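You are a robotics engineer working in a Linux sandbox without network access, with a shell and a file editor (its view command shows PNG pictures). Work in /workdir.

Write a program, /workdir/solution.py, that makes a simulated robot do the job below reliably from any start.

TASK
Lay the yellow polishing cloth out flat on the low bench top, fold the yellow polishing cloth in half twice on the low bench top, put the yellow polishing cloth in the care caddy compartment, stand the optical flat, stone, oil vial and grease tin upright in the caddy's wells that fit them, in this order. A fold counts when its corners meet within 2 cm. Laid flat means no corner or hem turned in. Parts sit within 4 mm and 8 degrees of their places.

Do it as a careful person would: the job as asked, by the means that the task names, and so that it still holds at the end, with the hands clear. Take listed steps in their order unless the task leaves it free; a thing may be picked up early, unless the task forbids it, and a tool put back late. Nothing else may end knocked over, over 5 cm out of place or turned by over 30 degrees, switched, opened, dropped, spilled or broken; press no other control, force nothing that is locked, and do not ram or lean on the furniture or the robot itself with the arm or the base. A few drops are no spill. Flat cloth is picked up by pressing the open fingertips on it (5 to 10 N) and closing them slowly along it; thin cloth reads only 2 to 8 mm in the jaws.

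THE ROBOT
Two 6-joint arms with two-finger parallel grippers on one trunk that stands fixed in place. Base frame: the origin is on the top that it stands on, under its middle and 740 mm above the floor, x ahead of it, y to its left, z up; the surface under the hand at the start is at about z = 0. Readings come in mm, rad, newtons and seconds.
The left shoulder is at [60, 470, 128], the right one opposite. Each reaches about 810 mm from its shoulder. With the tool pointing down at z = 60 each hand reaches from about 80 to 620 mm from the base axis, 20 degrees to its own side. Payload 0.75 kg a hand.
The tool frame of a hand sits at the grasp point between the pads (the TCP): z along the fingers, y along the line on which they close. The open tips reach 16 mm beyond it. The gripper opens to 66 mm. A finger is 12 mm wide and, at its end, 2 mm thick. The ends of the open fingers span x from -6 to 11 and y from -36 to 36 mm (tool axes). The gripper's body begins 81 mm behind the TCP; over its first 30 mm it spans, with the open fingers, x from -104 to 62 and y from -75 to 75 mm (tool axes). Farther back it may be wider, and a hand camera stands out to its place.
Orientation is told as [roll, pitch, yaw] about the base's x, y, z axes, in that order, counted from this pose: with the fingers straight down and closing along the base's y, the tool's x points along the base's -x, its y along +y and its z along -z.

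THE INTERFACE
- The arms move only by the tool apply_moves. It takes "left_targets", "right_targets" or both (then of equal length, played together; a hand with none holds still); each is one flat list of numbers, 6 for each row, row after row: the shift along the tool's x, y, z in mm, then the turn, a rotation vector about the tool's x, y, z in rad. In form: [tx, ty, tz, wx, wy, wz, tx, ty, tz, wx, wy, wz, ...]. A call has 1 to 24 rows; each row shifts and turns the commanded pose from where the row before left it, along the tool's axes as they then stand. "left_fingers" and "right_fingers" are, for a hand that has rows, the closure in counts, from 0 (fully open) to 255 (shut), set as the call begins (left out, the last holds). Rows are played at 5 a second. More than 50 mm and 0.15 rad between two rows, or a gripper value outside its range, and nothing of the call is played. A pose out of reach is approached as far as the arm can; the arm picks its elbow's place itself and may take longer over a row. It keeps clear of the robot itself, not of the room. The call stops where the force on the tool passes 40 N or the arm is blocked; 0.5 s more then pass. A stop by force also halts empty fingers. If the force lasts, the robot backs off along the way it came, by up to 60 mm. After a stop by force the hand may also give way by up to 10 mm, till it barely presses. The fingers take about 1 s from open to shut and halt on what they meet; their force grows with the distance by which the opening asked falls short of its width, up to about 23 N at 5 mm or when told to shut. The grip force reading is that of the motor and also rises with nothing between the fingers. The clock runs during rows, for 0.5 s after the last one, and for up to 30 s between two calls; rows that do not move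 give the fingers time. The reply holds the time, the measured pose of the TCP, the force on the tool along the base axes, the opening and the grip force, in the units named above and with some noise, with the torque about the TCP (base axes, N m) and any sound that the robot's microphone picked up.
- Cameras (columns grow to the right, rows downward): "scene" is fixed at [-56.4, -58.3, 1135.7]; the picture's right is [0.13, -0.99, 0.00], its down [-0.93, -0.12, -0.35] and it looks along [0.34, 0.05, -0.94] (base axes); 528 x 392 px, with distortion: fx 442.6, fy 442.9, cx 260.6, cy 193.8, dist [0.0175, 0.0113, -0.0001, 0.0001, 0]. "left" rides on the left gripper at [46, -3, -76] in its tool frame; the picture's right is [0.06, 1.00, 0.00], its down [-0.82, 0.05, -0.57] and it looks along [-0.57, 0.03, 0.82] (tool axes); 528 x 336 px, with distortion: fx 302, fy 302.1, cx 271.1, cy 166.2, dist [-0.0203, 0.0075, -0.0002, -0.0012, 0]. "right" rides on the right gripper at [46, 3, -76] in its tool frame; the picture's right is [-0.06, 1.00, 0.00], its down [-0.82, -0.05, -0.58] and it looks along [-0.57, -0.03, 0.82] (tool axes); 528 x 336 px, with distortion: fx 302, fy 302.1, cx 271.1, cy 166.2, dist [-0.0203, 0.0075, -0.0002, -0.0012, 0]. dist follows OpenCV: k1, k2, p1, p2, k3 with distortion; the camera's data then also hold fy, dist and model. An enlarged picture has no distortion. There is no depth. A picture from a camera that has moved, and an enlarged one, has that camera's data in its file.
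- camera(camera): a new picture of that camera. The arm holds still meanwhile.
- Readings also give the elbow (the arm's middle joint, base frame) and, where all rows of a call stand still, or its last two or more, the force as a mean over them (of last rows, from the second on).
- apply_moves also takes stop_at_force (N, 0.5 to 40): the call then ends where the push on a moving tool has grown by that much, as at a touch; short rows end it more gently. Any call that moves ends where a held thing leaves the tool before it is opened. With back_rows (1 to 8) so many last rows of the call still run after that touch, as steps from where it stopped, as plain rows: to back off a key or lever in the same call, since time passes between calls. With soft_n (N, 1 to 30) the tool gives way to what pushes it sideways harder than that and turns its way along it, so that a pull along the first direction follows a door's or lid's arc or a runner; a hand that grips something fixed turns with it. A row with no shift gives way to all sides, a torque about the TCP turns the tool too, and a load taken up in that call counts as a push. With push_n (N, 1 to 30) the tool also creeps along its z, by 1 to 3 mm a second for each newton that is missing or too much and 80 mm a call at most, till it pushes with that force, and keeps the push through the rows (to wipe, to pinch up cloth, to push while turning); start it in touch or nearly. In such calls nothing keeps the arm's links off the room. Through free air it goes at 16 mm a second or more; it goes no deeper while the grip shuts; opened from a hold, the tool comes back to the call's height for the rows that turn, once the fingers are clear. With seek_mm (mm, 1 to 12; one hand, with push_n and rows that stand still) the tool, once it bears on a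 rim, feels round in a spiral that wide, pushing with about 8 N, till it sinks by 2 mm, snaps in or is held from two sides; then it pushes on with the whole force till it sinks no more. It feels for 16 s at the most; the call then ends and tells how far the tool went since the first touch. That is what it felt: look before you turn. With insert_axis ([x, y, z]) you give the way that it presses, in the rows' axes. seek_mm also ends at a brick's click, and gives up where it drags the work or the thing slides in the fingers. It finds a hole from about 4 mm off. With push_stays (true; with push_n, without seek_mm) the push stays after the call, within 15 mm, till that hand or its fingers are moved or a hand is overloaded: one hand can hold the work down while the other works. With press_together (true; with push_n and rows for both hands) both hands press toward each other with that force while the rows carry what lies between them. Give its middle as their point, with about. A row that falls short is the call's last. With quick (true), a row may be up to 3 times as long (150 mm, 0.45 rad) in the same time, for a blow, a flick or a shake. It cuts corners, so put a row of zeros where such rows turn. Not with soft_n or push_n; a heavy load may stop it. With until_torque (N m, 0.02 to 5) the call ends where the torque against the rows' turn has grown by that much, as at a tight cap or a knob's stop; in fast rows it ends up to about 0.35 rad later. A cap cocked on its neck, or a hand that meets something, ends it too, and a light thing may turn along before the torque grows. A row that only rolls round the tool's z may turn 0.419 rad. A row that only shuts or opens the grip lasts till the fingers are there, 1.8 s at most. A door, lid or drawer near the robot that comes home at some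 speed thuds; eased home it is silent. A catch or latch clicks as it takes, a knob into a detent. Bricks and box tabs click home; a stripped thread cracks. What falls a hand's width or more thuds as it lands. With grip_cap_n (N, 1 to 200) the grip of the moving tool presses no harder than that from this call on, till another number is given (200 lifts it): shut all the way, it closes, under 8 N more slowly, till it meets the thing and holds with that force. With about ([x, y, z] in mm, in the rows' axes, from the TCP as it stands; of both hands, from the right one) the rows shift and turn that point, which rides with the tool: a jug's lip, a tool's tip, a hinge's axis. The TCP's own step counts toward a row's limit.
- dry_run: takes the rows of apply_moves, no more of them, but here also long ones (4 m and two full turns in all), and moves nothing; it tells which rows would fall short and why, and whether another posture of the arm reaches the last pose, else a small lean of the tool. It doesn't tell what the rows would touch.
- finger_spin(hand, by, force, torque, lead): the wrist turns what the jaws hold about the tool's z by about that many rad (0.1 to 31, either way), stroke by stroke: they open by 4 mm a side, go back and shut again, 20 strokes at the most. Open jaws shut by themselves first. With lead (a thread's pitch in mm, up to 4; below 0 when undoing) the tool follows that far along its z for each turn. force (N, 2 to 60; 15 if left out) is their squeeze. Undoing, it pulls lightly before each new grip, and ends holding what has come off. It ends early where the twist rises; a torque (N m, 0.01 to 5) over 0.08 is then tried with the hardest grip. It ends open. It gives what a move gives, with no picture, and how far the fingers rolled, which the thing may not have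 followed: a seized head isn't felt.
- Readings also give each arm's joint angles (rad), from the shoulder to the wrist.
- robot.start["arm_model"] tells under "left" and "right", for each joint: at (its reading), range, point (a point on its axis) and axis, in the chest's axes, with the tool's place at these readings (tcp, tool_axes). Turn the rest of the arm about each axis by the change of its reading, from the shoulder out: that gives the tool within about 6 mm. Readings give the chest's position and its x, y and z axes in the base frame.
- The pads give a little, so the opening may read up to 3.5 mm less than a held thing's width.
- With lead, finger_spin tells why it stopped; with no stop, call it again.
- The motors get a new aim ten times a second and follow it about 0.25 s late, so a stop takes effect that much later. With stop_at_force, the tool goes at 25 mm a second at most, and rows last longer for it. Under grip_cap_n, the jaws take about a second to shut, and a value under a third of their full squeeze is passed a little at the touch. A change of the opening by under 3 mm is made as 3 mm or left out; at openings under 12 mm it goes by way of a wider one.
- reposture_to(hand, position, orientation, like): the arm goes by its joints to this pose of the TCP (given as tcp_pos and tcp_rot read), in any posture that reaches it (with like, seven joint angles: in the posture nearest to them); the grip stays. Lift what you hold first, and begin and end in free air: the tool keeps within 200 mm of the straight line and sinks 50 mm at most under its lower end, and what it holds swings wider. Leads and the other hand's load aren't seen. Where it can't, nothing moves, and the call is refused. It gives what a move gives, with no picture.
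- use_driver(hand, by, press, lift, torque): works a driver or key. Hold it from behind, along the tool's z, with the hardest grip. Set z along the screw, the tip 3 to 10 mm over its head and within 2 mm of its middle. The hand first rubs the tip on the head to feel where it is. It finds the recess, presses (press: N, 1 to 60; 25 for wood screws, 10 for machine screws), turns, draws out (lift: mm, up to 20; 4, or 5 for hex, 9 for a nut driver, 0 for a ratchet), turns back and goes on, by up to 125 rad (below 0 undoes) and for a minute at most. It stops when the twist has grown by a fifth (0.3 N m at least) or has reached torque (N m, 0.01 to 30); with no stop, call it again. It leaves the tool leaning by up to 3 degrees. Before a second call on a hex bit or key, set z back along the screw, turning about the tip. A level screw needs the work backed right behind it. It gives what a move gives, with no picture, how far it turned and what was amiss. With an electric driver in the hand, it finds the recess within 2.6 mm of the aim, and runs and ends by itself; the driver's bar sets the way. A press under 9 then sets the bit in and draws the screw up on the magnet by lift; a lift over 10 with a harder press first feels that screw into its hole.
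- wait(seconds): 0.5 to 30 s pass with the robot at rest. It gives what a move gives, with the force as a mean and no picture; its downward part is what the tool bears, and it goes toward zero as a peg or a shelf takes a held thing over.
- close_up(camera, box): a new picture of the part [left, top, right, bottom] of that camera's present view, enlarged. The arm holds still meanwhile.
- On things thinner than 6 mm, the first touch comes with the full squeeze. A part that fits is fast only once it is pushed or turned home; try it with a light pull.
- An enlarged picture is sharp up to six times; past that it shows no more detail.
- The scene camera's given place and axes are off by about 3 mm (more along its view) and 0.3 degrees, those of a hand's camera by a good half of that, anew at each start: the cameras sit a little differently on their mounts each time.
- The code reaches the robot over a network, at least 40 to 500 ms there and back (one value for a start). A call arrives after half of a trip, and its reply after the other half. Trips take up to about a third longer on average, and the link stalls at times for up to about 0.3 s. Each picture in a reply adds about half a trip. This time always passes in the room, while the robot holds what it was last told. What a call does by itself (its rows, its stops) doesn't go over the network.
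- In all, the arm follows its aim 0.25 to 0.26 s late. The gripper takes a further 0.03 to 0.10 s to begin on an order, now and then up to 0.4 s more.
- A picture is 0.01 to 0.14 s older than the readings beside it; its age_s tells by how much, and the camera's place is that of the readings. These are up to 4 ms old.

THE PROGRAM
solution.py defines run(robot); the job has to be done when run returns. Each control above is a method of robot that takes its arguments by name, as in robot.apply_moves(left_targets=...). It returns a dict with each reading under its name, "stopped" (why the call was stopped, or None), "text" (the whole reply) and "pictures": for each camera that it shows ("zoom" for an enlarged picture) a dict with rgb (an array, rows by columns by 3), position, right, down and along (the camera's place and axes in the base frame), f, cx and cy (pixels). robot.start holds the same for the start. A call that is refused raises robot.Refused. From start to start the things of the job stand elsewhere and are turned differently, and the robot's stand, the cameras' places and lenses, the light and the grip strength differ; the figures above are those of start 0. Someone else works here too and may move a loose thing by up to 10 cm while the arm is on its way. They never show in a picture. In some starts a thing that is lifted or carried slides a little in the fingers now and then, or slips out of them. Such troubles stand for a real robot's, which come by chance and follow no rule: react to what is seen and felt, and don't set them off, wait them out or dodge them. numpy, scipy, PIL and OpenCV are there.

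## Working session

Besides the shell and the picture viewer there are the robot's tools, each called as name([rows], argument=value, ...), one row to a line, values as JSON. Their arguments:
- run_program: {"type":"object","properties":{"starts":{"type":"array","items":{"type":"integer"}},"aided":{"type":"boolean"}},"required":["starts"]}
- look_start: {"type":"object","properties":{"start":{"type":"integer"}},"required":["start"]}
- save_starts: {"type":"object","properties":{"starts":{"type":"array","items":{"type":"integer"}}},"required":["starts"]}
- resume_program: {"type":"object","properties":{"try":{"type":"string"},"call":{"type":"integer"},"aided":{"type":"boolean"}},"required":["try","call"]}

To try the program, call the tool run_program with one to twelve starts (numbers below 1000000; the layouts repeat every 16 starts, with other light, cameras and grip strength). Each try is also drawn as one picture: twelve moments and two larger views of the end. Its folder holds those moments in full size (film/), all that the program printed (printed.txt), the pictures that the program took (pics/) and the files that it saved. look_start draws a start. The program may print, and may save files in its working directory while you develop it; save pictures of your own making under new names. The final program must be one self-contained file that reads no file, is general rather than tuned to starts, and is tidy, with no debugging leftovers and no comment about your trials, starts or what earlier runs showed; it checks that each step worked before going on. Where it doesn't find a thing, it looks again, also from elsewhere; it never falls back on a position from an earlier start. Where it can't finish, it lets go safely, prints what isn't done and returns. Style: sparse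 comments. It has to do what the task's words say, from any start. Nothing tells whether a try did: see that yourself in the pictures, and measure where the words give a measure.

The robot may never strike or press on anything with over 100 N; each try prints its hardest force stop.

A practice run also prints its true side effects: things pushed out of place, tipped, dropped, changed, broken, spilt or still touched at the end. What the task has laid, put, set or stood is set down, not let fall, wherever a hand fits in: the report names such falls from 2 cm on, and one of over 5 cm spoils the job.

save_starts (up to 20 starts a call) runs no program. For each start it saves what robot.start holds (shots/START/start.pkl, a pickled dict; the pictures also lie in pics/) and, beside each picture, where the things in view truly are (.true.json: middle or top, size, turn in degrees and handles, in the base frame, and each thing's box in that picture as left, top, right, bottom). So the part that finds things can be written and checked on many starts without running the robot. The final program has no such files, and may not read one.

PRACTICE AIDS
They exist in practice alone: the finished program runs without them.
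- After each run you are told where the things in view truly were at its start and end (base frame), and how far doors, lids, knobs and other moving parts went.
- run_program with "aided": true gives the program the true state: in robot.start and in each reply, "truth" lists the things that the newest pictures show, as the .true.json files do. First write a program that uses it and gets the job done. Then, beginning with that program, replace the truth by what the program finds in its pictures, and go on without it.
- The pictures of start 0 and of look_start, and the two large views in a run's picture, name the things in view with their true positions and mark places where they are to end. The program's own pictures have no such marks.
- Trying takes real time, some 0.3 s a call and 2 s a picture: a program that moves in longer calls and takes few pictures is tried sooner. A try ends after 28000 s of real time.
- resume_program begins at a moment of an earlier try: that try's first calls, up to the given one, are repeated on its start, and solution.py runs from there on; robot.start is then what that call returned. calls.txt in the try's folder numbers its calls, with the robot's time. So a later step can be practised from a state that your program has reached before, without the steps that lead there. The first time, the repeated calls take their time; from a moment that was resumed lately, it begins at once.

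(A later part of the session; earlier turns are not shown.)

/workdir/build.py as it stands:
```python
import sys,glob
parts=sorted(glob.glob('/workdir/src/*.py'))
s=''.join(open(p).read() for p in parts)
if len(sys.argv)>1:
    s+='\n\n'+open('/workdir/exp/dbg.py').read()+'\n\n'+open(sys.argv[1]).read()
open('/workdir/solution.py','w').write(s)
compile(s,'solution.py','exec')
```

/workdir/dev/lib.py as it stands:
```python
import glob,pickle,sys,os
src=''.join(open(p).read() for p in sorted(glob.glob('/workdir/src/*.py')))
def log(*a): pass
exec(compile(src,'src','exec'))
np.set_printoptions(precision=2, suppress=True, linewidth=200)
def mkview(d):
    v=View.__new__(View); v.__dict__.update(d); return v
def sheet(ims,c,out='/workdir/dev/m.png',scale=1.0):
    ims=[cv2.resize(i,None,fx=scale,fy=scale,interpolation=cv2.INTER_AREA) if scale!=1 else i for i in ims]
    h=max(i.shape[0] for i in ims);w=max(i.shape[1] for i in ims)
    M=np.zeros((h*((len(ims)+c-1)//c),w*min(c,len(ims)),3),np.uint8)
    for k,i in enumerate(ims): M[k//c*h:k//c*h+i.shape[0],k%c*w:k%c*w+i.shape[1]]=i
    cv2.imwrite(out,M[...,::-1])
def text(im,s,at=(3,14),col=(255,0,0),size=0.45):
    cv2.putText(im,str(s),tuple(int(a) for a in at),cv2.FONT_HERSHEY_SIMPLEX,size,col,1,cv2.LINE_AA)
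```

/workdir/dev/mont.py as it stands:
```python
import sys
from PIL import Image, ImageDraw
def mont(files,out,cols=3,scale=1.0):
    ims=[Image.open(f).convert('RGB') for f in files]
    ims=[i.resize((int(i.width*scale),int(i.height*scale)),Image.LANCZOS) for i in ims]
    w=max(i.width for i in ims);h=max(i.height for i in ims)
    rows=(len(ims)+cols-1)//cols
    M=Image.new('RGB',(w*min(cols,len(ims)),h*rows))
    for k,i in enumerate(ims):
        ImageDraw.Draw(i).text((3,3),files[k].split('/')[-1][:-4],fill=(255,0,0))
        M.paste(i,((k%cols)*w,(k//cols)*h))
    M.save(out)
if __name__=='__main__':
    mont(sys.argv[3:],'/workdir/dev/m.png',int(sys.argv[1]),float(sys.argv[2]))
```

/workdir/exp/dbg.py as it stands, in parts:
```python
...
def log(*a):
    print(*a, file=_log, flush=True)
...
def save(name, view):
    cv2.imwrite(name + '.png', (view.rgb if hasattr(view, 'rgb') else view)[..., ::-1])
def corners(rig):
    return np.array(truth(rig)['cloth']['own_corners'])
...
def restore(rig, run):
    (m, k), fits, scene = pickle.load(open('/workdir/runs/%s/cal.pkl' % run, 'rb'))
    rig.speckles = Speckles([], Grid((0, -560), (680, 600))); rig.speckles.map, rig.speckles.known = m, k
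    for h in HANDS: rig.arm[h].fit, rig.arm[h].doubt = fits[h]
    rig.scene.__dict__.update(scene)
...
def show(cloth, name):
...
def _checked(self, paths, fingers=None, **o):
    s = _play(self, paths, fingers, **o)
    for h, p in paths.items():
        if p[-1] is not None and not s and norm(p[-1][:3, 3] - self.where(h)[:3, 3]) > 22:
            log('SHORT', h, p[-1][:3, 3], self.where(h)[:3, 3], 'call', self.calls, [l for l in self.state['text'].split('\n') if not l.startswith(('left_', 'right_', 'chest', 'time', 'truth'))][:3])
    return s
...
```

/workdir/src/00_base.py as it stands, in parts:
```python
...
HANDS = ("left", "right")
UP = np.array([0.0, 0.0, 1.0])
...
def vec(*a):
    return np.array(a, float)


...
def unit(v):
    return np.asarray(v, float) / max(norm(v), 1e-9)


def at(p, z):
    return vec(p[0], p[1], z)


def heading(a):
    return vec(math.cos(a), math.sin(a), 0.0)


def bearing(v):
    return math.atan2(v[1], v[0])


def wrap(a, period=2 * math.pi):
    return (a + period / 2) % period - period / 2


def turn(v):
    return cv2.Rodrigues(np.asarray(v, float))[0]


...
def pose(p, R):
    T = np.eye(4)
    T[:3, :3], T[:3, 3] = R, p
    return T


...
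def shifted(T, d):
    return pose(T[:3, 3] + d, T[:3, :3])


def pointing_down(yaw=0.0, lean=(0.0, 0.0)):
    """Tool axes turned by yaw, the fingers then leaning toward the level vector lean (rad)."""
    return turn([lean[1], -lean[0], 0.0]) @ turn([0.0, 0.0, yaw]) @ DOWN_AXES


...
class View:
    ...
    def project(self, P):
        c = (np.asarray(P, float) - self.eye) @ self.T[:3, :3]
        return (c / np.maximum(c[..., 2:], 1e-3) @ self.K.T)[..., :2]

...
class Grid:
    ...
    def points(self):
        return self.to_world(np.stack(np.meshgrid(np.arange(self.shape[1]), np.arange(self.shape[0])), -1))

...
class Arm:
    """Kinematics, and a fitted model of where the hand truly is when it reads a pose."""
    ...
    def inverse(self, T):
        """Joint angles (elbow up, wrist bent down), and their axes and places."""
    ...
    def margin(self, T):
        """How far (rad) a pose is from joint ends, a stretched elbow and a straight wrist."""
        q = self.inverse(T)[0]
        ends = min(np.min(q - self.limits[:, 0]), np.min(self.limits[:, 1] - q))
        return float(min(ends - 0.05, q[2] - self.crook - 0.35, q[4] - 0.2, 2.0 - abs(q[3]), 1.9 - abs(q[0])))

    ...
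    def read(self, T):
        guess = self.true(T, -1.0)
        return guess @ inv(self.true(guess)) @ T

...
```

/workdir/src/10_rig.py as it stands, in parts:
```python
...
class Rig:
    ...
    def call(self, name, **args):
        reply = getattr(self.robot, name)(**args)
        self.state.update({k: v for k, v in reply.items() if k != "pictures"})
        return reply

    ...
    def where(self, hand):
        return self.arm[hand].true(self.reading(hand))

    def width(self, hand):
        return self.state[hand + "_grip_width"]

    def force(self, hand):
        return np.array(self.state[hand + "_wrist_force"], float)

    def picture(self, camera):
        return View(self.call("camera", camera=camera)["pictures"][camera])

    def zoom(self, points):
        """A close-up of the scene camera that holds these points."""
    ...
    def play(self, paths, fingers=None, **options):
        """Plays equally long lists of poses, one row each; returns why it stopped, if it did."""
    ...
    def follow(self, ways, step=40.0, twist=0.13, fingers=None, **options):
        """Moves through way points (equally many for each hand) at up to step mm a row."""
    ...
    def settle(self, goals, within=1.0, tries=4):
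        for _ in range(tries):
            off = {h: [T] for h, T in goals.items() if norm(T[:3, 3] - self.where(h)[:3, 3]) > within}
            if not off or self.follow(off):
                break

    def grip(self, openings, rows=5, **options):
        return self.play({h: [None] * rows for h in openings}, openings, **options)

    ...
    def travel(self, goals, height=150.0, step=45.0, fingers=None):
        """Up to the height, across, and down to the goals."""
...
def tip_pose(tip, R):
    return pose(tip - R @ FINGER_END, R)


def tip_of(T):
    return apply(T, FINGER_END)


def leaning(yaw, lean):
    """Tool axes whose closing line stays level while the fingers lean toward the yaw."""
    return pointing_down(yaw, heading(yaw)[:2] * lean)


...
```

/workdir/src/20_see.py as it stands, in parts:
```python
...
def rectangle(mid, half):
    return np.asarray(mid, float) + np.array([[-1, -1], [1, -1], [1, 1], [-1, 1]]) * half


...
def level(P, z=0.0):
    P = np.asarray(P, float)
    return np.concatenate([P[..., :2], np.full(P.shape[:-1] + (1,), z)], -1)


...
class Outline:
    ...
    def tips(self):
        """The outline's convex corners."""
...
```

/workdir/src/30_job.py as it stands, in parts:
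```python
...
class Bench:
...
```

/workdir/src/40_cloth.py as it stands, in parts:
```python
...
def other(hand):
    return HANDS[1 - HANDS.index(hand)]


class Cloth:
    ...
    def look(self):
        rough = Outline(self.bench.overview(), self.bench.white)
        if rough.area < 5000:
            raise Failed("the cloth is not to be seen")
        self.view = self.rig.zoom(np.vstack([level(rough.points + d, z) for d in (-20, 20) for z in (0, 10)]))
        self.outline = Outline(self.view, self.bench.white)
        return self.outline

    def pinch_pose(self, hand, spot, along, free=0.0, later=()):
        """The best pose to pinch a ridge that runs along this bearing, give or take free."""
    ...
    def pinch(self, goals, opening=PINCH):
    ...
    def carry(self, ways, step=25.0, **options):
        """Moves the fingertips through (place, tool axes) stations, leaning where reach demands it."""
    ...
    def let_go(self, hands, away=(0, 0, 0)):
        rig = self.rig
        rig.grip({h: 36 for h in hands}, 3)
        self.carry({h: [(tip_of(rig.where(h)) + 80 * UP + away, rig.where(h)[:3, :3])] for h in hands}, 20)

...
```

View /workdir/dev/m.png

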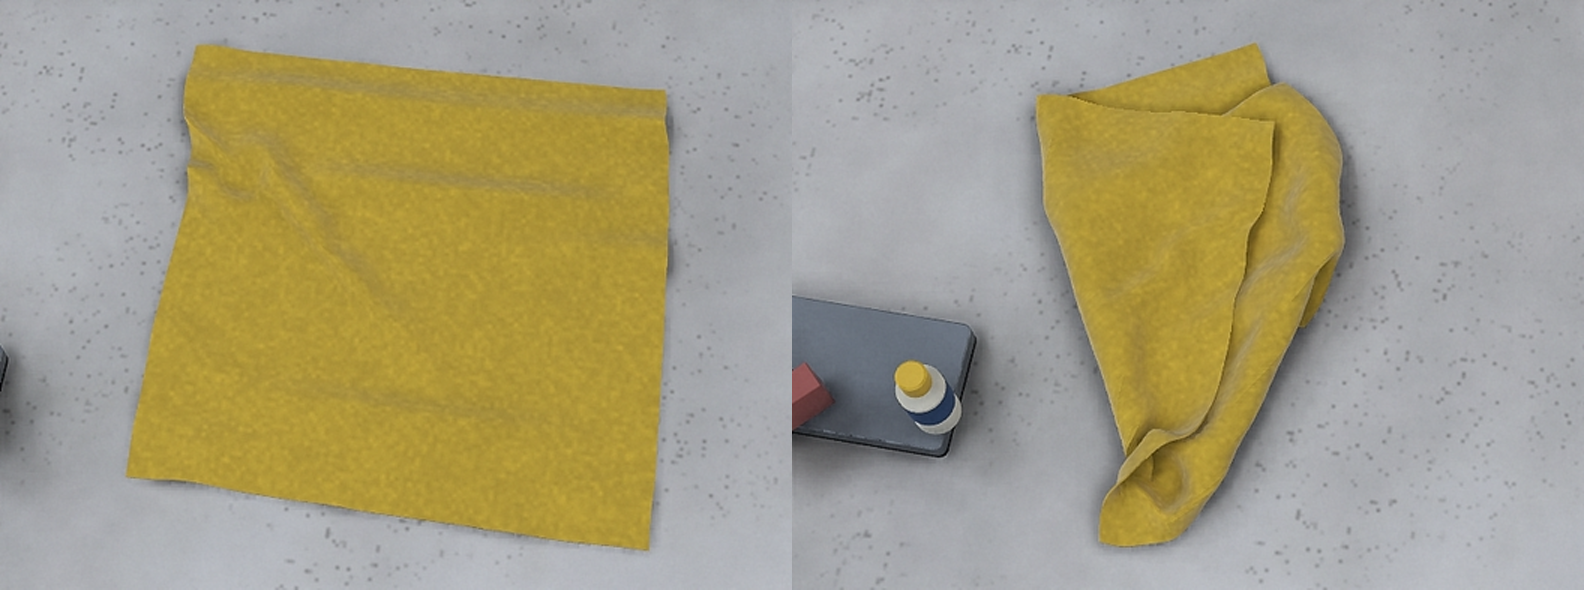

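```bash
cd /workdir
sed -i "s/('left_', 'right_', 'chest', 'time', 'truth')/('left', 'right', 'chest', 'time', 'truth')/" exp/dbg.py
cat > exp/e11.py <<'E'
def wipe(cloth,spots,d,push=7):
    rig=cloth.rig
    goals={h:cloth.pinch_pose(h,p,bearing(d)+math.pi/2)[1] for h,p in spots.items()}
    rig.travel({h: shifted(T, 40 * UP) for h, T in goals.items()}, 130, fingers={h: 0 for h in goals})
    near = {h: shifted(T, 7 * UP) for h, T in goals.items()}
    rig.follow({h: [T] for h, T in near.items()}, 15)
    rig.settle(near, 2.0, 2)
    rig.play({h: [None] * 5 for h in goals}, push_n=push)
    log('pressed',[(tip_of(rig.where(h)),rig.force(h)) for h in goals])
    s=rig.follow({h:[shifted(rig.where(h),at(d,0))] for h in goals},8,push_n=push)
    log('wiped',s,[(tip_of(rig.where(h)),rig.force(h)) for h in goals])
    rig.follow({h:[shifted(rig.where(h),80*UP)] for h in goals},20)
def quad(sh):
    return sorted([t['at'] for t in sh.tips()],key=lambda p:-p[0])
def halve(cloth,spots,along,tail,way,name):
    rig=cloth.rig
    goals={h:cloth.pinch_pose(h,p,along)[1] for h,p in spots.items()}
    ok=cloth.pinch(goals)
    mid=np.mean(list(spots.values()),0)
    save(name+'p',rig.zoom(level(mid+rectangle((0,0),170)))); log('pinched',corners(rig).tolist(),[tip_of(rig.where(h)) for h in goals])
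    swing=turn([0,0,wrap(bearing(way)+math.pi/2-along,math.pi)])
    up={h:pointing_down(bearing(-T[:3,0])) for h,T in goals.items()}
    st=lambda places:{h:[(at(tail+way*s,z)+swing@at(spots[h]-mid,0),swing@up[h]) for s,z in places] for h in goals}
    cloth.carry({h:[(at(spots[h],185),up[h])] for h in goals},20)
    cloth.carry(st([(-10,185)]),20)
    save(name+'h',rig.zoom(level(tail+rectangle((0,0),170)))); log('hanging',corners(rig).tolist())
    cloth.carry(st([(-10,150),(115,40),(165,12)]),15)
    log('laid',corners(rig).tolist())
    cloth.let_go(list(goals),at(way*15,0))
def run(robot):
    rig=Rig(robot); restore(rig,'009_start0')
    bench=Bench(rig); cloth=Cloth(bench,170)
    try:
        sh=cloth.look(); show(cloth,'c0')
        a,b=sorted(quad(sh)[-2:],key=lambda p:-p[1])
        wipe(cloth,{'left':a+(12,-25),'right':b+(12,25)},vec(-45,0))
        sh=cloth.look(); show(cloth,'c1')
        P=quad(sh)
        a,b=sorted(P[:2],key=lambda p:-p[1]); c,d=sorted(P[-2:],key=lambda p:-p[1])
        l,r=(a+c)/2,(b+d)/2; u=unit(r-l)
        halve(cloth,{'left':l+14*u,'right':r-14*u},bearing(u),vec(230,-30),vec(1,0),'f1')
        sh=cloth.look(); show(cloth,'c2')
        (cx,cy),(w,h),ang=cv2.minAreaRect(sh.points.astype(np.float32)); log('rect',cx,cy,w,h,ang)
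        along=math.radians(ang+(90 if w>h else 0))
        halve(cloth,{'right':vec(cx,cy)},along,vec(320,0),vec(0,-1),'f2')
        sh=cloth.look(); show(cloth,'c3')
        log('rect',cv2.minAreaRect(sh.points.astype(np.float32)))
    except Failed as e: log('FAILED',e)
E
python3 build.py exp/e11.py
```

```text
(no output)
```

resume_program(try="012_start0", call=175, aided=true)

```text
start 0: the program ran to its end; ended at 506 s after 48 calls; force stops 0; side effects: none; picture: runs/013_start0/film.png
truly, at the start (base frame, mm): yellow polishing cloth middle [420.0, 336.0, 20.0], its own corners [[476.0, 338.0, 1.0], [420.0, 444.0, 16.0], [404.0, 343.0, 84.0], [357.0, 239.0, 1.0]], 24% lying open; low bench top top [230.0, -200.0, 0.0], turned 90.0 degrees; care caddy compartment top [417.0, -125.0, 5.0], turned 161.0 degrees; wooden care caddy middle [405.0, -158.0, 11.0], turned 161.0 degrees; round optical flat middle [302.0, 496.0, 34.0], turned -50.0 degrees; red deburring stone middle [232.0, 338.0, 35.0], turned 44.0 degrees; small oil vial middle [245.0, 252.0, 54.0], turned 174.0 degrees; small grease tin middle [267.0, 402.0, 36.0], turned 88.0 degrees; grey care kit board middle [266.0, 375.0, 9.0], turned 88.0 degrees
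truly, at the end (base frame, mm): yellow polishing cloth middle [334.0, -72.0, 14.0], its own corners [[295.0, -29.0, 3.0], [287.0, -26.0, 8.0], [368.0, 69.0, 9.0], [349.0, -125.0, 1.0]], 28% lying open; low bench top top [230.0, -200.0, 0.0], turned 90.0 degrees; care caddy compartment top [417.0, -425.0, 5.0], turned 161.0 degrees; wooden care caddy middle [405.0, -458.0, 11.0], turned 161.0 degrees; round optical flat middle [302.0, 496.0, 34.0], turned -50.0 degrees; red deburring stone middle [232.0, 338.0, 35.0], turned 44.0 degrees; small oil vial middle [245.0, 252.0, 54.0], turned 174.0 degrees; small grease tin middle [267.0, 402.0, 36.0], turned 88.0 degrees; grey care kit board middle [266.0, 375.0, 9.0], turned 88.0 degrees
```

```bash
cd /workdir && cat runs/013_start0/log.txt && cd runs/013_start0 && python3 ../../dev/mont.py 4 0.75 c1.png f1p.png f1h.png c2.png f2p.png f2h.png c3.png
```

```text
c0 [[231, -158, 1], [234, 158, 1], [527, 166, 1], [536, -141, 1]] sides [316.  293.1 307.1 305.5] 0.94 top 14.0
c0 area 92258 t 402.3 call 3
pressed [(array([247. , 124.5,   0.2]), array([ 0.1, -0.5, 16. ])), (array([ 244.9, -132.8,    0.2]), array([ 0.5,  1.2, 14.5]))]
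wiped None [(array([207.1, 126.1,   0.6]), array([ 4.1, -4.4,  9.3])), (array([ 205.2, -133.6,   -0.1]), array([4. , 2.7, 8.8]))]
c1 [[189, -159, 1], [193, 159, 1], [504, 158, 1], [503, -151, 1]] sides [318.  311.  309.  314.1] 0.99 top 8.0
c1 area 97293 t 424.2 call 13
  pinch [('left', array([ 1.9, -0.5,  0.1]), 2.8), ('right', array([0.6, 3.3, 0.6]), 2.8)]
  lifted None [('left', np.float64(17.238515523239354), 2.8), ('right', np.float64(18.627243846767037), 2.8)]
pinched [[202.0, -159.0, 1.0], [205.0, 157.0, 1.0], [479.0, 155.0, 1.0], [475.0, -154.0, 1.0]] [array([341.2, 143.1,  17.2]), array([ 339.3, -146.7,   18.6])]
hanging [[220.0, -188.0, 49.0], [230.0, 128.0, 48.0], [230.0, 130.0, 50.0], [223.0, -180.0, 50.0]]
laid [[251.0, -186.0, 1.0], [253.0, 131.0, 1.0], [269.0, 132.0, 6.0], [265.0, -177.0, 1.0]]
c2 [[251, -186, 1], [254, 132, 1], [269, 132, 6], [265, -177, 1]] sides [318.   15.8 309.1  16.6] 0.53 top 17.0
c2 area 50846 t 467.1 call 32
rect 330.6122741699219 -29.181121826171875 320.79949951171875 161.6472625732422 89.56868743896484
  pinch [('right', array([2.8, 0.6, 0.8]), 3.8)]
SHORT right [333.1 -29.2  51. ] [330.1 -35.7  28.2] call 38 []
  lifted None [('right', np.float64(12.269546926434078), 2.0)]
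pinched [[253.0, -179.0, 1.0], [260.0, 113.0, 1.0], [278.0, 120.0, 8.0], [267.0, -173.0, 1.0]] [array([327.2, -36.3,  12.3])]
hanging [[278.0, -3.0, 35.0], [271.0, 24.0, 37.0], [326.0, 85.0, 10.0], [357.0, -84.0, 2.0]]
laid [[295.0, -30.0, 3.0], [287.0, -27.0, 8.0], [368.0, 68.0, 9.0], [349.0, -125.0, 1.0]]
c3 [[295, -29, 3], [287, -26, 8], [368, 69, 9], [349, -125, 1]] sides [  9.9 124.8 195.1 110.2] 0.28 top 41.0
c3 area 27157 t 504.7 call 48
rect ((341.22723388671875, -68.04432678222656), (208.1040496826172, 183.05841064453125), 36.4482536315918)
```

View /workdir/dev/m.png

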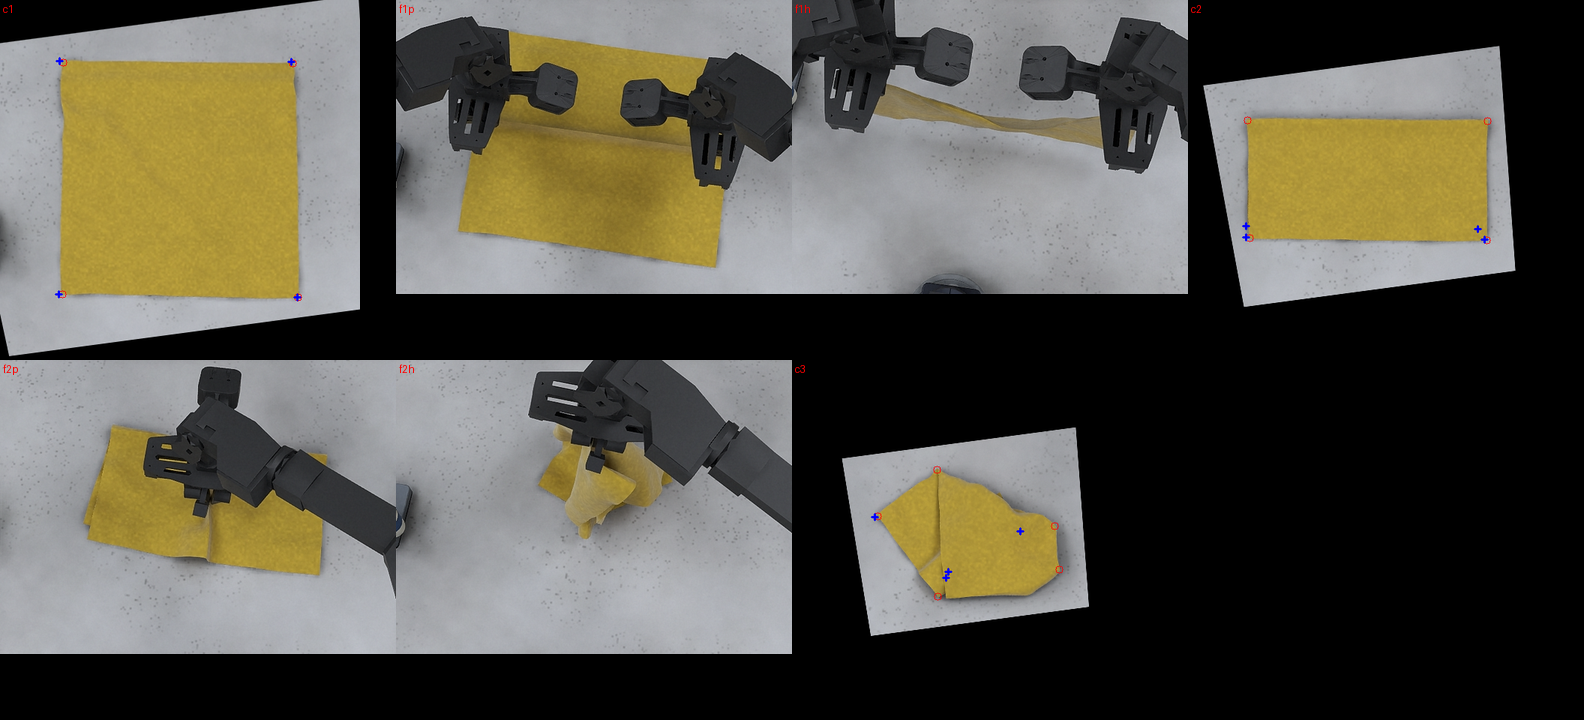

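```bash
cd /workdir
cat > exp/e12.py <<'E'
def pinch2(cloth,goals,opening,push):
    rig=cloth.rig
    rig.travel({h: shifted(T, 50 * UP) for h, T in goals.items()}, 130, fingers={h: opening for h in goals})
    near = {h: shifted(T, 10 * UP) for h, T in goals.items()}
    rig.follow({h: [T] for h, T in near.items()}, 15)
    rig.settle(near, 2.0, 2)
    axis=(list(goals.values())[0][:3,:3].T@-UP).round(3).tolist()
    o=dict(push_n=push,insert_axis=axis)
    try: rig.play({h: [None] * 6 for h in goals}, **o)
    except rig.robot.Refused as e:
        log('refused',e); o=dict(push_n=push); rig.play({h: [None] * 6 for h in goals}, **o)
    log("  pressed", [(h, tip_of(rig.where(h)) - tip_of(T), rig.force(h)) for h, T in goals.items()])
    rig.grip({h: 0 for h in goals}, 7, **o)
    log("  pinch", [(h, tip_of(rig.where(h)) - tip_of(T), rig.width(h)) for h, T in goals.items()])
    stopped = rig.follow({h: [shifted(T, 45 * UP)] for h, T in goals.items()}, 10)
    log("  lifted", stopped, [(h, tip_of(rig.where(h))[2], rig.width(h)) for h, T in goals.items()])
def run(robot):
    rig=Rig(robot); restore(rig,'009_start0')
    bench=Bench(rig); cloth=Cloth(bench,170)
    try:
        sh=cloth.look(); show(cloth,'c0')
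        (cx,cy),(w,h),ang=cv2.minAreaRect(sh.points.astype(np.float32)); log('rect',cx,cy,w,h,ang)
        along=wrap(math.radians(ang+(90 if w>h else 0)),math.pi); u=heading(along); mid=vec(cx,cy+7,0); half=min(w,h)/2-15
        goals={'left':tip_pose(mid+u*half,leaning(along,-0.25)),'right':tip_pose(mid-u*half,leaning(along+math.pi,-0.25))}
        log([rig.arm[h].margin(T) for h,T in goals.items()])
        pinch2(cloth,goals,66,9)
        save('p',rig.zoom(level(mid[:2]+rectangle((0,0),170)))); log('pinched',corners(rig).tolist())
        way=vec(0,-1,0)
        st=lambda places:{h:[(tip_of(T)+way*s+UP*z,T[:3,:3]) for s,z in places] for h,T in goals.items()}
        cloth.carry(st([(0,185),(-60,185)]),20)
        save('h',rig.zoom(level(mid[:2]+rectangle((0,0),170)))); log('hanging',corners(rig).tolist(),rig.width('left'),rig.width('right'))
        cloth.carry(st([(-60,150),(65,40),(115,14)]),15)
        log('laid',corners(rig).tolist())
        cloth.let_go(HANDS,way*15)
        sh=cloth.look(); show(cloth,'c3')
        log('rect',cv2.minAreaRect(sh.points.astype(np.float32)))
    except Failed as e: log('FAILED',e)
E
python3 build.py exp/e12.py
```

```text
(no output)
```

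resume_program(try="013_start0", call=207, aided=true)

```text
start 0: the program ran to its end; ended at 469 s after 3 calls; force stops 0; side effects: none; picture: runs/014_start0/film.png
truly, at the start (base frame, mm): yellow polishing cloth middle [420.0, 336.0, 20.0], its own corners [[476.0, 338.0, 1.0], [420.0, 444.0, 16.0], [404.0, 343.0, 84.0], [357.0, 239.0, 1.0]], 24% lying open; low bench top top [230.0, -200.0, 0.0], turned 90.0 degrees; care caddy compartment top [417.0, -125.0, 5.0], turned 161.0 degrees; wooden care caddy middle [405.0, -158.0, 11.0], turned 161.0 degrees; round optical flat middle [302.0, 496.0, 34.0], turned -50.0 degrees; red deburring stone middle [232.0, 338.0, 35.0], turned 44.0 degrees; small oil vial middle [245.0, 252.0, 54.0], turned 174.0 degrees; small grease tin middle [267.0, 402.0, 36.0], turned 88.0 degrees; grey care kit board middle [266.0, 375.0, 9.0], turned 88.0 degrees
truly, at the end (base frame, mm): yellow polishing cloth middle [333.0, -26.0, 3.0], its own corners [[251.0, -186.0, 1.0], [254.0, 132.0, 1.0], [269.0, 132.0, 6.0], [265.0, -177.0, 1.0]], 53% lying open; low bench top top [230.0, -200.0, 0.0], turned 90.0 degrees; care caddy compartment top [417.0, -425.0, 5.0], turned 161.0 degrees; wooden care caddy middle [405.0, -458.0, 11.0], turned 161.0 degrees; round optical flat middle [302.0, 496.0, 34.0], turned -50.0 degrees; red deburring stone middle [232.0, 338.0, 35.0], turned 44.0 degrees; small oil vial middle [245.0, 252.0, 54.0], turned 174.0 degrees; small grease tin middle [267.0, 402.0, 36.0], turned 88.0 degrees; grey care kit board middle [266.0, 375.0, 9.0], turned 88.0 degrees
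```

```bash
cd /workdir && cat runs/014_start0/log.txt; python3 - <<'E'
import sys; sys.path.insert(0,'dev')
from lib import *
s=pickle.load(open('/workdir/shots/0/start.pkl','rb'))
chest=np.array(s['chest position'])
arm={h:Arm(s['arm_model'][h],chest) for h in HANDS}
print(arm['left'].limits)
mid=vec(330,-22,0)
for hf in HANDS:
  hn=other(hf)
  T={hf:tip_pose(mid+vec(65,0,0),leaning(0,-0.25)),hn:tip_pose(mid-vec(65,0,0),leaning(math.pi,-0.25))}
  for h in T: print(hf,h,arm[h].inverse(T[h])[0],arm[h].margin(T[h]),T[h][:3,2])
E
```

```text
c0 [[251, -186, 1], [254, 132, 1], [269, 132, 6], [265, -177, 1]] sides [318.   15.8 309.1  16.6] 0.53 top 17.0
c0 area 50844 t 467.5 call 3
rect 330.57763671875 -29.078872680664062 320.9503173828125 161.69223022460938 89.5886001586914
[-0.3385085517974019, 0.6154438931333457]
FAILED the left hand cannot reach [374.  13. 108.]
[[-3.05  3.05]
 [-1.82  1.22]
 [ 0.03  3.11]
 [-3.05  3.05]
 [-1.83  2.2 ]
 [-3.05  3.05]]
left left [0.9  1.24 0.21 0.2  1.84 0.94] -0.3385085517974019 [-0.25  0.   -0.97]
left right [ 1.25  0.55  1.51 -0.28  1.01 -1.75] 0.6174339490974619 [ 0.25 -0.   -0.97]
right right [0.85 1.1  0.48 0.19 1.73 0.87] -0.07058814884611697 [-0.25  0.   -0.97]
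right left [ 1.28  0.69  1.27 -0.27  1.12 -1.76] 0.4835222502631297 [ 0.25 -0.   -0.97]
```

```bash
cd /workdir && python3 - <<'E'
s=open('exp/e12.py').read()
s=s[:s.index('def run')]+'''
def quad(sh):
    return sorted([t['at'] for t in sh.tips()],key=lambda p:-p[0])
def halve(cloth,goals,swing,tail,way,name,opening,push):
    rig=cloth.rig
    log([round(rig.arm[h].margin(T),2) for h,T in goals.items()])
    pinch2(cloth,goals,opening,push)
    tips={h:tip_of(T) for h,T in goals.items()}; mid=sum(tips.values())/2
    log('pinched',corners(rig).tolist())
    def st(places): return {h:[(p+turn([0,0,swing*k])@(tips[h]-mid),turn([0,0,swing*k])@T[:3,:3]) for p,k in places] for h,T in goals.items()}
    cloth.carry(st([(mid+185*UP,0)]+[(mid+(tail-mid)*k+185*UP,k) for k in (0.33,0.67,1)]),20)
    save(name+'h',rig.zoom(level(tail[:2]+rectangle((0,0),170)))); log('hanging',corners(rig).tolist(),rig.width('left'),rig.width('right'))
    cloth.carry(st([(tail+150*UP,1),(tail+way*125+40*UP,1),(tail+way*175+13*UP,1)]),15)
    cloth.let_go(HANDS,way*15)
    sh=cloth.look(); show(cloth,name)
    r=cv2.minAreaRect(sh.points.astype(np.float32)); log('rect',np.r_[r[0],r[1],r[2]])
    return r
def run(robot):
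    rig=Rig(robot); restore(rig,'009_start0')
    bench=Bench(rig); cloth=Cloth(bench,170)
    try:
        sh=cloth.look(); P=quad(sh)
        a,b=sorted(P[:2],key=lambda p:-p[1]); c,d=sorted(P[-2:],key=lambda p:-p[1])
        l,r=(a+c)/2+(7,0),(b+d)/2+(7,0); u=unit(r-l)
        goals={'left':tip_pose(at(l+14*u,0),leaning(bearing(u),0)),'right':tip_pose(at(r-14*u,0),leaning(bearing(-u),0))}
        (cx,cy),(w,h),ang=halve(cloth,goals,math.pi/2,vec(335,90,0),vec(0,-1,0),'c1',48,7)
        along=wrap(math.radians(ang+(90 if w>h else 0))-math.pi/2,math.pi)+math.pi/2; u=heading(along); mid=vec(cx+8,cy,0); half=min(w,h)/2-18
        goals={'left':tip_pose(mid+u*half,leaning(along,-0.25)),'right':tip_pose(mid-u*half,leaning(along+math.pi,-0.25))}
        halve(cloth,goals,0,vec(380,20,0),vec(-1,0,0),'c2',66,9)
    except Failed as e: log('FAILED',e)
'''
open('exp/e13.py','w').write(s)
E
python3 build.py exp/e13.py
```

```text
(no output)
```

resume_program(try="013_start0", call=188, aided=true)

```text
start 0: the program ran to its end; ended at 508 s after 33 calls; force stops 0; side effects: none; picture: runs/015_start0/film.png
truly, at the start (base frame, mm): yellow polishing cloth middle [420.0, 336.0, 20.0], its own corners [[476.0, 338.0, 1.0], [420.0, 444.0, 16.0], [404.0, 343.0, 84.0], [357.0, 239.0, 1.0]], 24% lying open; low bench top top [230.0, -200.0, 0.0], turned 90.0 degrees; care caddy compartment top [417.0, -125.0, 5.0], turned 161.0 degrees; wooden care caddy middle [405.0, -158.0, 11.0], turned 161.0 degrees; round optical flat middle [302.0, 496.0, 34.0], turned -50.0 degrees; red deburring stone middle [232.0, 338.0, 35.0], turned 44.0 degrees; small oil vial middle [245.0, 252.0, 54.0], turned 174.0 degrees; small grease tin middle [267.0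, 402.0, 36.0], turned 88.0 degrees; grey care kit board middle [266.0, 375.0, 9.0], turned 88.0 degrees
truly, at the end (base frame, mm): yellow polishing cloth middle [266.0, 13.0, 9.0], its own corners [[376.0, 31.0, 2.0], [314.0, 19.0, 1.0], [322.0, 104.0, 5.0], [336.0, 91.0, 1.0]], 28% lying open; low bench top top [230.0, -200.0, 0.0], turned 90.0 degrees; care caddy compartment top [417.0, -425.0, 5.0], turned 161.0 degrees; wooden care caddy middle [405.0, -458.0, 11.0], turned 161.0 degrees; round optical flat middle [302.0, 496.0, 34.0], turned -50.0 degrees; red deburring stone middle [232.0, 338.0, 35.0], turned 44.0 degrees; small oil vial middle [245.0, 252.0, 54.0], turned 174.0 degrees; small grease tin middle [267.0, 402.0, 36.0], turned 88.0 degrees; grey care kit board middle [266.0, 375.0, 9.0], turned 88.0 degrees
```

```bash
cd /workdir && cat runs/015_start0/log.txt && cd runs/015_start0 && python3 ../../dev/mont.py 4 0.75 c1h.png c1.png c2h.png c2.png
```

```text
[0.71, 0.72]
  pressed [('left', array([ 1.5, -0. ,  0. ]), array([-0.5,  0.8, 14.3])), ('right', array([2.2, 0.3, 0.9]), array([ 0.5,  0.4, 14.6]))]
  pinch [('left', array([-0.2, -1.3,  0.3]), 3.0), ('right', array([0.7, 1.7, 0.9]), 3.0)]
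  lifted None [('left', np.float64(26.92563934164783), 2.8), ('right', np.float64(27.990309623097588), 2.8)]
pinched [[213.0, -157.0, 1.0], [216.0, 158.0, 1.0], [484.0, 156.0, 1.0], [479.0, -152.0, 1.0]]
hanging [[507.0, 80.0, 63.0], [191.0, 105.0, 50.0], [187.0, 105.0, 52.0], [499.0, 83.0, 65.0]] 2.8 2.8
c1 [[501, 59, 3], [182, 54, 1], [177, 57, 2], [489, 63, 2]] sides [319.    5.9 312.1  12.7] 0.52 top 15.0
c1 area 48822 t 470.7 call 19
rect [338.6 -18.9 323.4 157.6   0.4]
[0.62, 0.63]
  pressed [('left', array([ 3.2, -3. ,  1.8]), array([-0.5,  1.1, 11.8])), ('right', array([0.9, 2.8, 2.6]), array([ 0.3, -0.4, 13.3]))]
  pinch [('left', array([ 2.8, -4.9,  1.7]), 10.8), ('right', array([0.9, 3.5, 2.3]), 3.8)]
SHORT left [346.1  48.3  59.9] [336.8  51.5  37.4] call 24 []
SHORT right [347.1 -86.   59.9] [338.3 -87.4  38.9] call 24 []
  lifted None [('left', np.float64(22.322791842880946), 10.2), ('right', np.float64(23.834659835476074), 3.6)]
pinched [[475.0, 48.0, 3.0], [200.0, 55.0, 1.0], [198.0, 56.0, 2.0], [460.0, 54.0, 2.0]]
hanging [[406.0, 24.0, 24.0], [388.0, 29.0, 24.0], [379.0, 83.0, 49.0], [382.0, 74.0, 62.0]] 10.2 3.6
c2 [[376, 31, 2], [314, 19, 1], [322, 104, 5], [336, 91, 1]] sides [63.2 85.5 19.5 72.1] 0.28 top 28.0
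c2 area 26357 t 507.4 call 33
rect [279.4  10.  189.9 179.5   2.4]
```

View /workdir/dev/m.png

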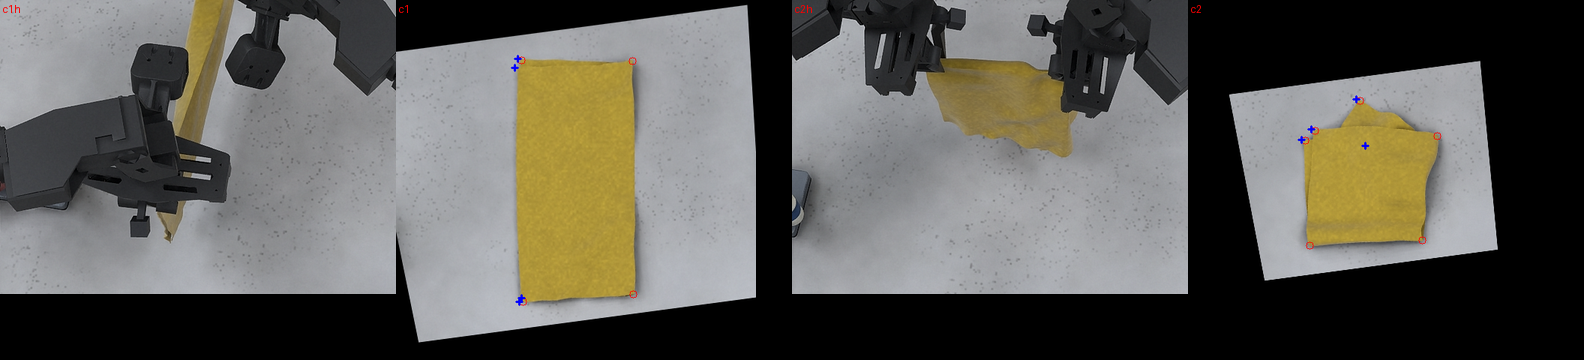

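```bash
cd /workdir
cat > exp/e14.py <<'E'
def run(robot):
    rig=Rig(robot); restore(rig,'009_start0')
    bench=Bench(rig); cloth=Cloth(bench,170)
    h='right'
    for k,(opening,push,inset,o) in enumerate([(48,7,22,{}),(66,7,22,{}),(48,14,22,{}),(48,4,22,{})]):
        if k==0:
            sh=cloth.look(); y=sh.points[abs(sh.points[:,0]-380)<40][:,1].max()
        x=380
        T=tip_pose(vec(x,y-inset,0),leaning(-math.pi/2,0))
        rig.travel({h: shifted(T, 50 * UP)}, 130, fingers={h: opening})
        if k==0: rig.travel({'left':pose(vec(x,y+75,32),leaning(-math.pi/2,0.55))},150)
        rig.follow({h:[shifted(T,10*UP)]},15); rig.settle({h:shifted(T,10*UP)},2,2)
        rig.play({h:[None]*6},push_n=push)
        log(k,'pressed',tip_of(rig.where(h))-tip_of(T),rig.force(h))
        ims=[]
        def snap():
            v=rig.picture('left'); u=v.project(vec(x,y,10)); 
            b=[int(np.clip(u[0]-88,0,352)),int(np.clip(u[1]-56,0,224))]
            ims.append(rig.call('close_up',camera='left',box=b+[b[0]+176,b[1]+112])['pictures']['zoom']['rgb'][::-1,::-1])
        rig.grip({h:opening/2},4,push_n=push); snap()
        rig.grip({h:0},5,push_n=push); snap(); log('shut',rig.width(h),tip_of(rig.where(h))-tip_of(T))
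        rig.follow({h:[shifted(T,45*UP)]},10); snap(); log('up',rig.width(h),tip_of(rig.where(h))-tip_of(T))
        save('s%d'%k,np.hstack(ims))
        rig.follow({h:[shifted(T,6*UP)]},10)
        rig.play({h:[None]*4},push_n=6); rig.grip({h:66},6,push_n=6)
        rig.follow({h:[shifted(T,50*UP)]},15)
E
python3 build.py exp/e14.py
```

```text
(no output)
```

resume_program(try="015_start0", call=207, aided=true)

```text
start 0: the program crashed; ended at 472 s after 3 calls; force stops 0; side effects: none; picture: runs/016_start0/film.png
truly, at the start (base frame, mm): yellow polishing cloth middle [420.0, 336.0, 20.0], its own corners [[476.0, 338.0, 1.0], [420.0, 444.0, 16.0], [404.0, 343.0, 84.0], [357.0, 239.0, 1.0]], 24% lying open; low bench top top [230.0, -200.0, 0.0], turned 90.0 degrees; care caddy compartment top [417.0, -125.0, 5.0], turned 161.0 degrees; wooden care caddy middle [405.0, -158.0, 11.0], turned 161.0 degrees; round optical flat middle [302.0, 496.0, 34.0], turned -50.0 degrees; red deburring stone middle [232.0, 338.0, 35.0], turned 44.0 degrees; small oil vial middle [245.0, 252.0, 54.0], turned 174.0 degrees; small grease tin middle [267.0, 402.0, 36.0], turned 88.0 degrees; grey care kit board middle [266.0, 375.0, 9.0], turned 88.0 degrees
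truly, at the end (base frame, mm): yellow polishing cloth middle [338.0, -14.0, 3.0], its own corners [[501.0, 59.0, 3.0], [182.0, 54.0, 1.0], [177.0, 57.0, 2.0], [489.0, 63.0, 2.0]], 52% lying open; low bench top top [230.0, -200.0, 0.0], turned 90.0 degrees; care caddy compartment top [417.0, -425.0, 5.0], turned 161.0 degrees; wooden care caddy middle [405.0, -458.0, 11.0], turned 161.0 degrees; round optical flat middle [302.0, 496.0, 34.0], turned -50.0 degrees; red deburring stone middle [232.0, 338.0, 35.0], turned 44.0 degrees; small oil vial middle [245.0, 252.0, 54.0], turned 174.0 degrees; small grease tin middle [267.0, 402.0, 36.0], turned 88.0 degrees; grey care kit board middle [266.0, 375.0, 9.0], turned 88.0 degrees
Traceback (most recent call last):
  File "solution.py", line 1056, in run
    rig.travel({h: shifted(T, 50 * UP)}, 130, fingers={h: opening})
    ~~~~~~~~~~^^^^^^^^^^^^^^^^^^^^^^^^^^^^^^^^^^^^^^^^^^^^^^^^^^^^^
  File "solution.py", line 434, in travel
    stopped = self.follow(ways, step, fingers=fingers)
  File "solution.py", line 390, in follow
    return self.play(paths, fingers, **options)
           ~~~~~~~~~^^^^^^^^^^^^^^^^^^^^^^^^^^^
  File "solution.py", line 1039, in _checked
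    s = _play(self, paths, fingers, **o)
  File "solution.py", line 365, in play
    raise Failed("the %s hand cannot reach %s" % (hand, T[:3, 3].round()))
<run_path>.Failed: the right hand cannot reach [370.  19.  98.]
```

```bash
cd /workdir && sed -i 's/x=380/x=295/; s/-380)<40/-295)<40/; s/pose(vec(x,y+75,32),leaning(-math.pi\/2,0.55))/pose(vec(x+28,y+85,32),leaning(-math.pi\/2-0.3,0.55))/' exp/e14.py && python3 build.py exp/e14.py
```

```text
(no output)
```

resume_program(try="015_start0", call=207, aided=false)

```text
start 0: the program ran to its end; ended at 579 s after 76 calls; force stops 0; side effects: none; picture: runs/017_start0/film.png
truly, at the start (base frame, mm): yellow polishing cloth middle [420.0, 336.0, 20.0], its own corners [[476.0, 338.0, 1.0], [420.0, 444.0, 16.0], [404.0, 343.0, 84.0], [357.0, 239.0, 1.0]], 24% lying open; low bench top top [230.0, -200.0, 0.0], turned 90.0 degrees; care caddy compartment top [417.0, -125.0, 5.0], turned 161.0 degrees; wooden care caddy middle [405.0, -158.0, 11.0], turned 161.0 degrees; round optical flat middle [302.0, 496.0, 34.0], turned -50.0 degrees; red deburring stone middle [232.0, 338.0, 35.0], turned 44.0 degrees; small oil vial middle [245.0, 252.0, 54.0], turned 174.0 degrees; small grease tin middle [267.0, 402.0, 36.0], turned 88.0 degrees; grey care kit board middle [266.0, 375.0, 9.0], turned 88.0 degrees
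truly, at the end (base frame, mm): yellow polishing cloth middle [330.0, 9.0, 5.0], its own corners [[461.0, 101.0, 3.0], [225.0, 89.0, 1.0], [230.0, 94.0, 2.0], [440.0, 103.0, 1.0]], 44% lying open; low bench top top [230.0, -200.0, 0.0], turned 90.0 degrees; care caddy compartment top [417.0, -425.0, 5.0], turned 161.0 degrees; wooden care caddy middle [405.0, -458.0, 11.0], turned 161.0 degrees; round optical flat middle [302.0, 496.0, 34.0], turned -50.0 degrees; red deburring stone middle [232.0, 338.0, 35.0], turned 44.0 degrees; small oil vial middle [245.0, 252.0, 54.0], turned 174.0 degrees; small grease tin middle [267.0, 402.0, 36.0], turned 88.0 degrees; grey care kit board middle [266.0, 375.0, 9.0], turned 88.0 degrees
```

```bash
cd /workdir && cat runs/017_start0/log.txt && python3 dev/mont.py 1 0.9 runs/017_start0/s?.png
```

```text
0 pressed [1.  2.5 1. ] [ 2.   4.6 12.4]
shut 5.8 [0.6 2.2 1. ]
SHORT right [295.   34.9  61. ] [293.   28.6  34.8] call 18 []
up 4.0 [-2.2 -7.  18.7]
1 pressed [1.4 3.1 0.9] [ 0.5 -3.1  9.8]
shut 8.4 [0.3 4.1 0.8]
SHORT right [295.   34.9  61. ] [291.5  30.1  35.9] call 36 []
up 8.0 [-3.8 -5.4 19.8]
SHORT right [295.   34.9  66. ] [293.3  29.4  42.6] call 42 []
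2 pressed [2.6 3.5 0.7] [ 0.5  1.8 16.1]
shut 7.0 [0.4 6.3 0.7]
SHORT right [295.   34.9  61. ] [293.5  28.2  35.2] call 53 []
up 3.6 [-1.7 -7.3 19.1]
SHORT right [295.   34.9  66. ] [294.6  28.8  40.7] call 59 []
3 pressed [0.5 1.9 0.9] [ 1.1  1.7 10.7]
shut 8.0 [1.7 1.1 0.8]
up 7.6 [-0.7 -5.7 24.6]
```

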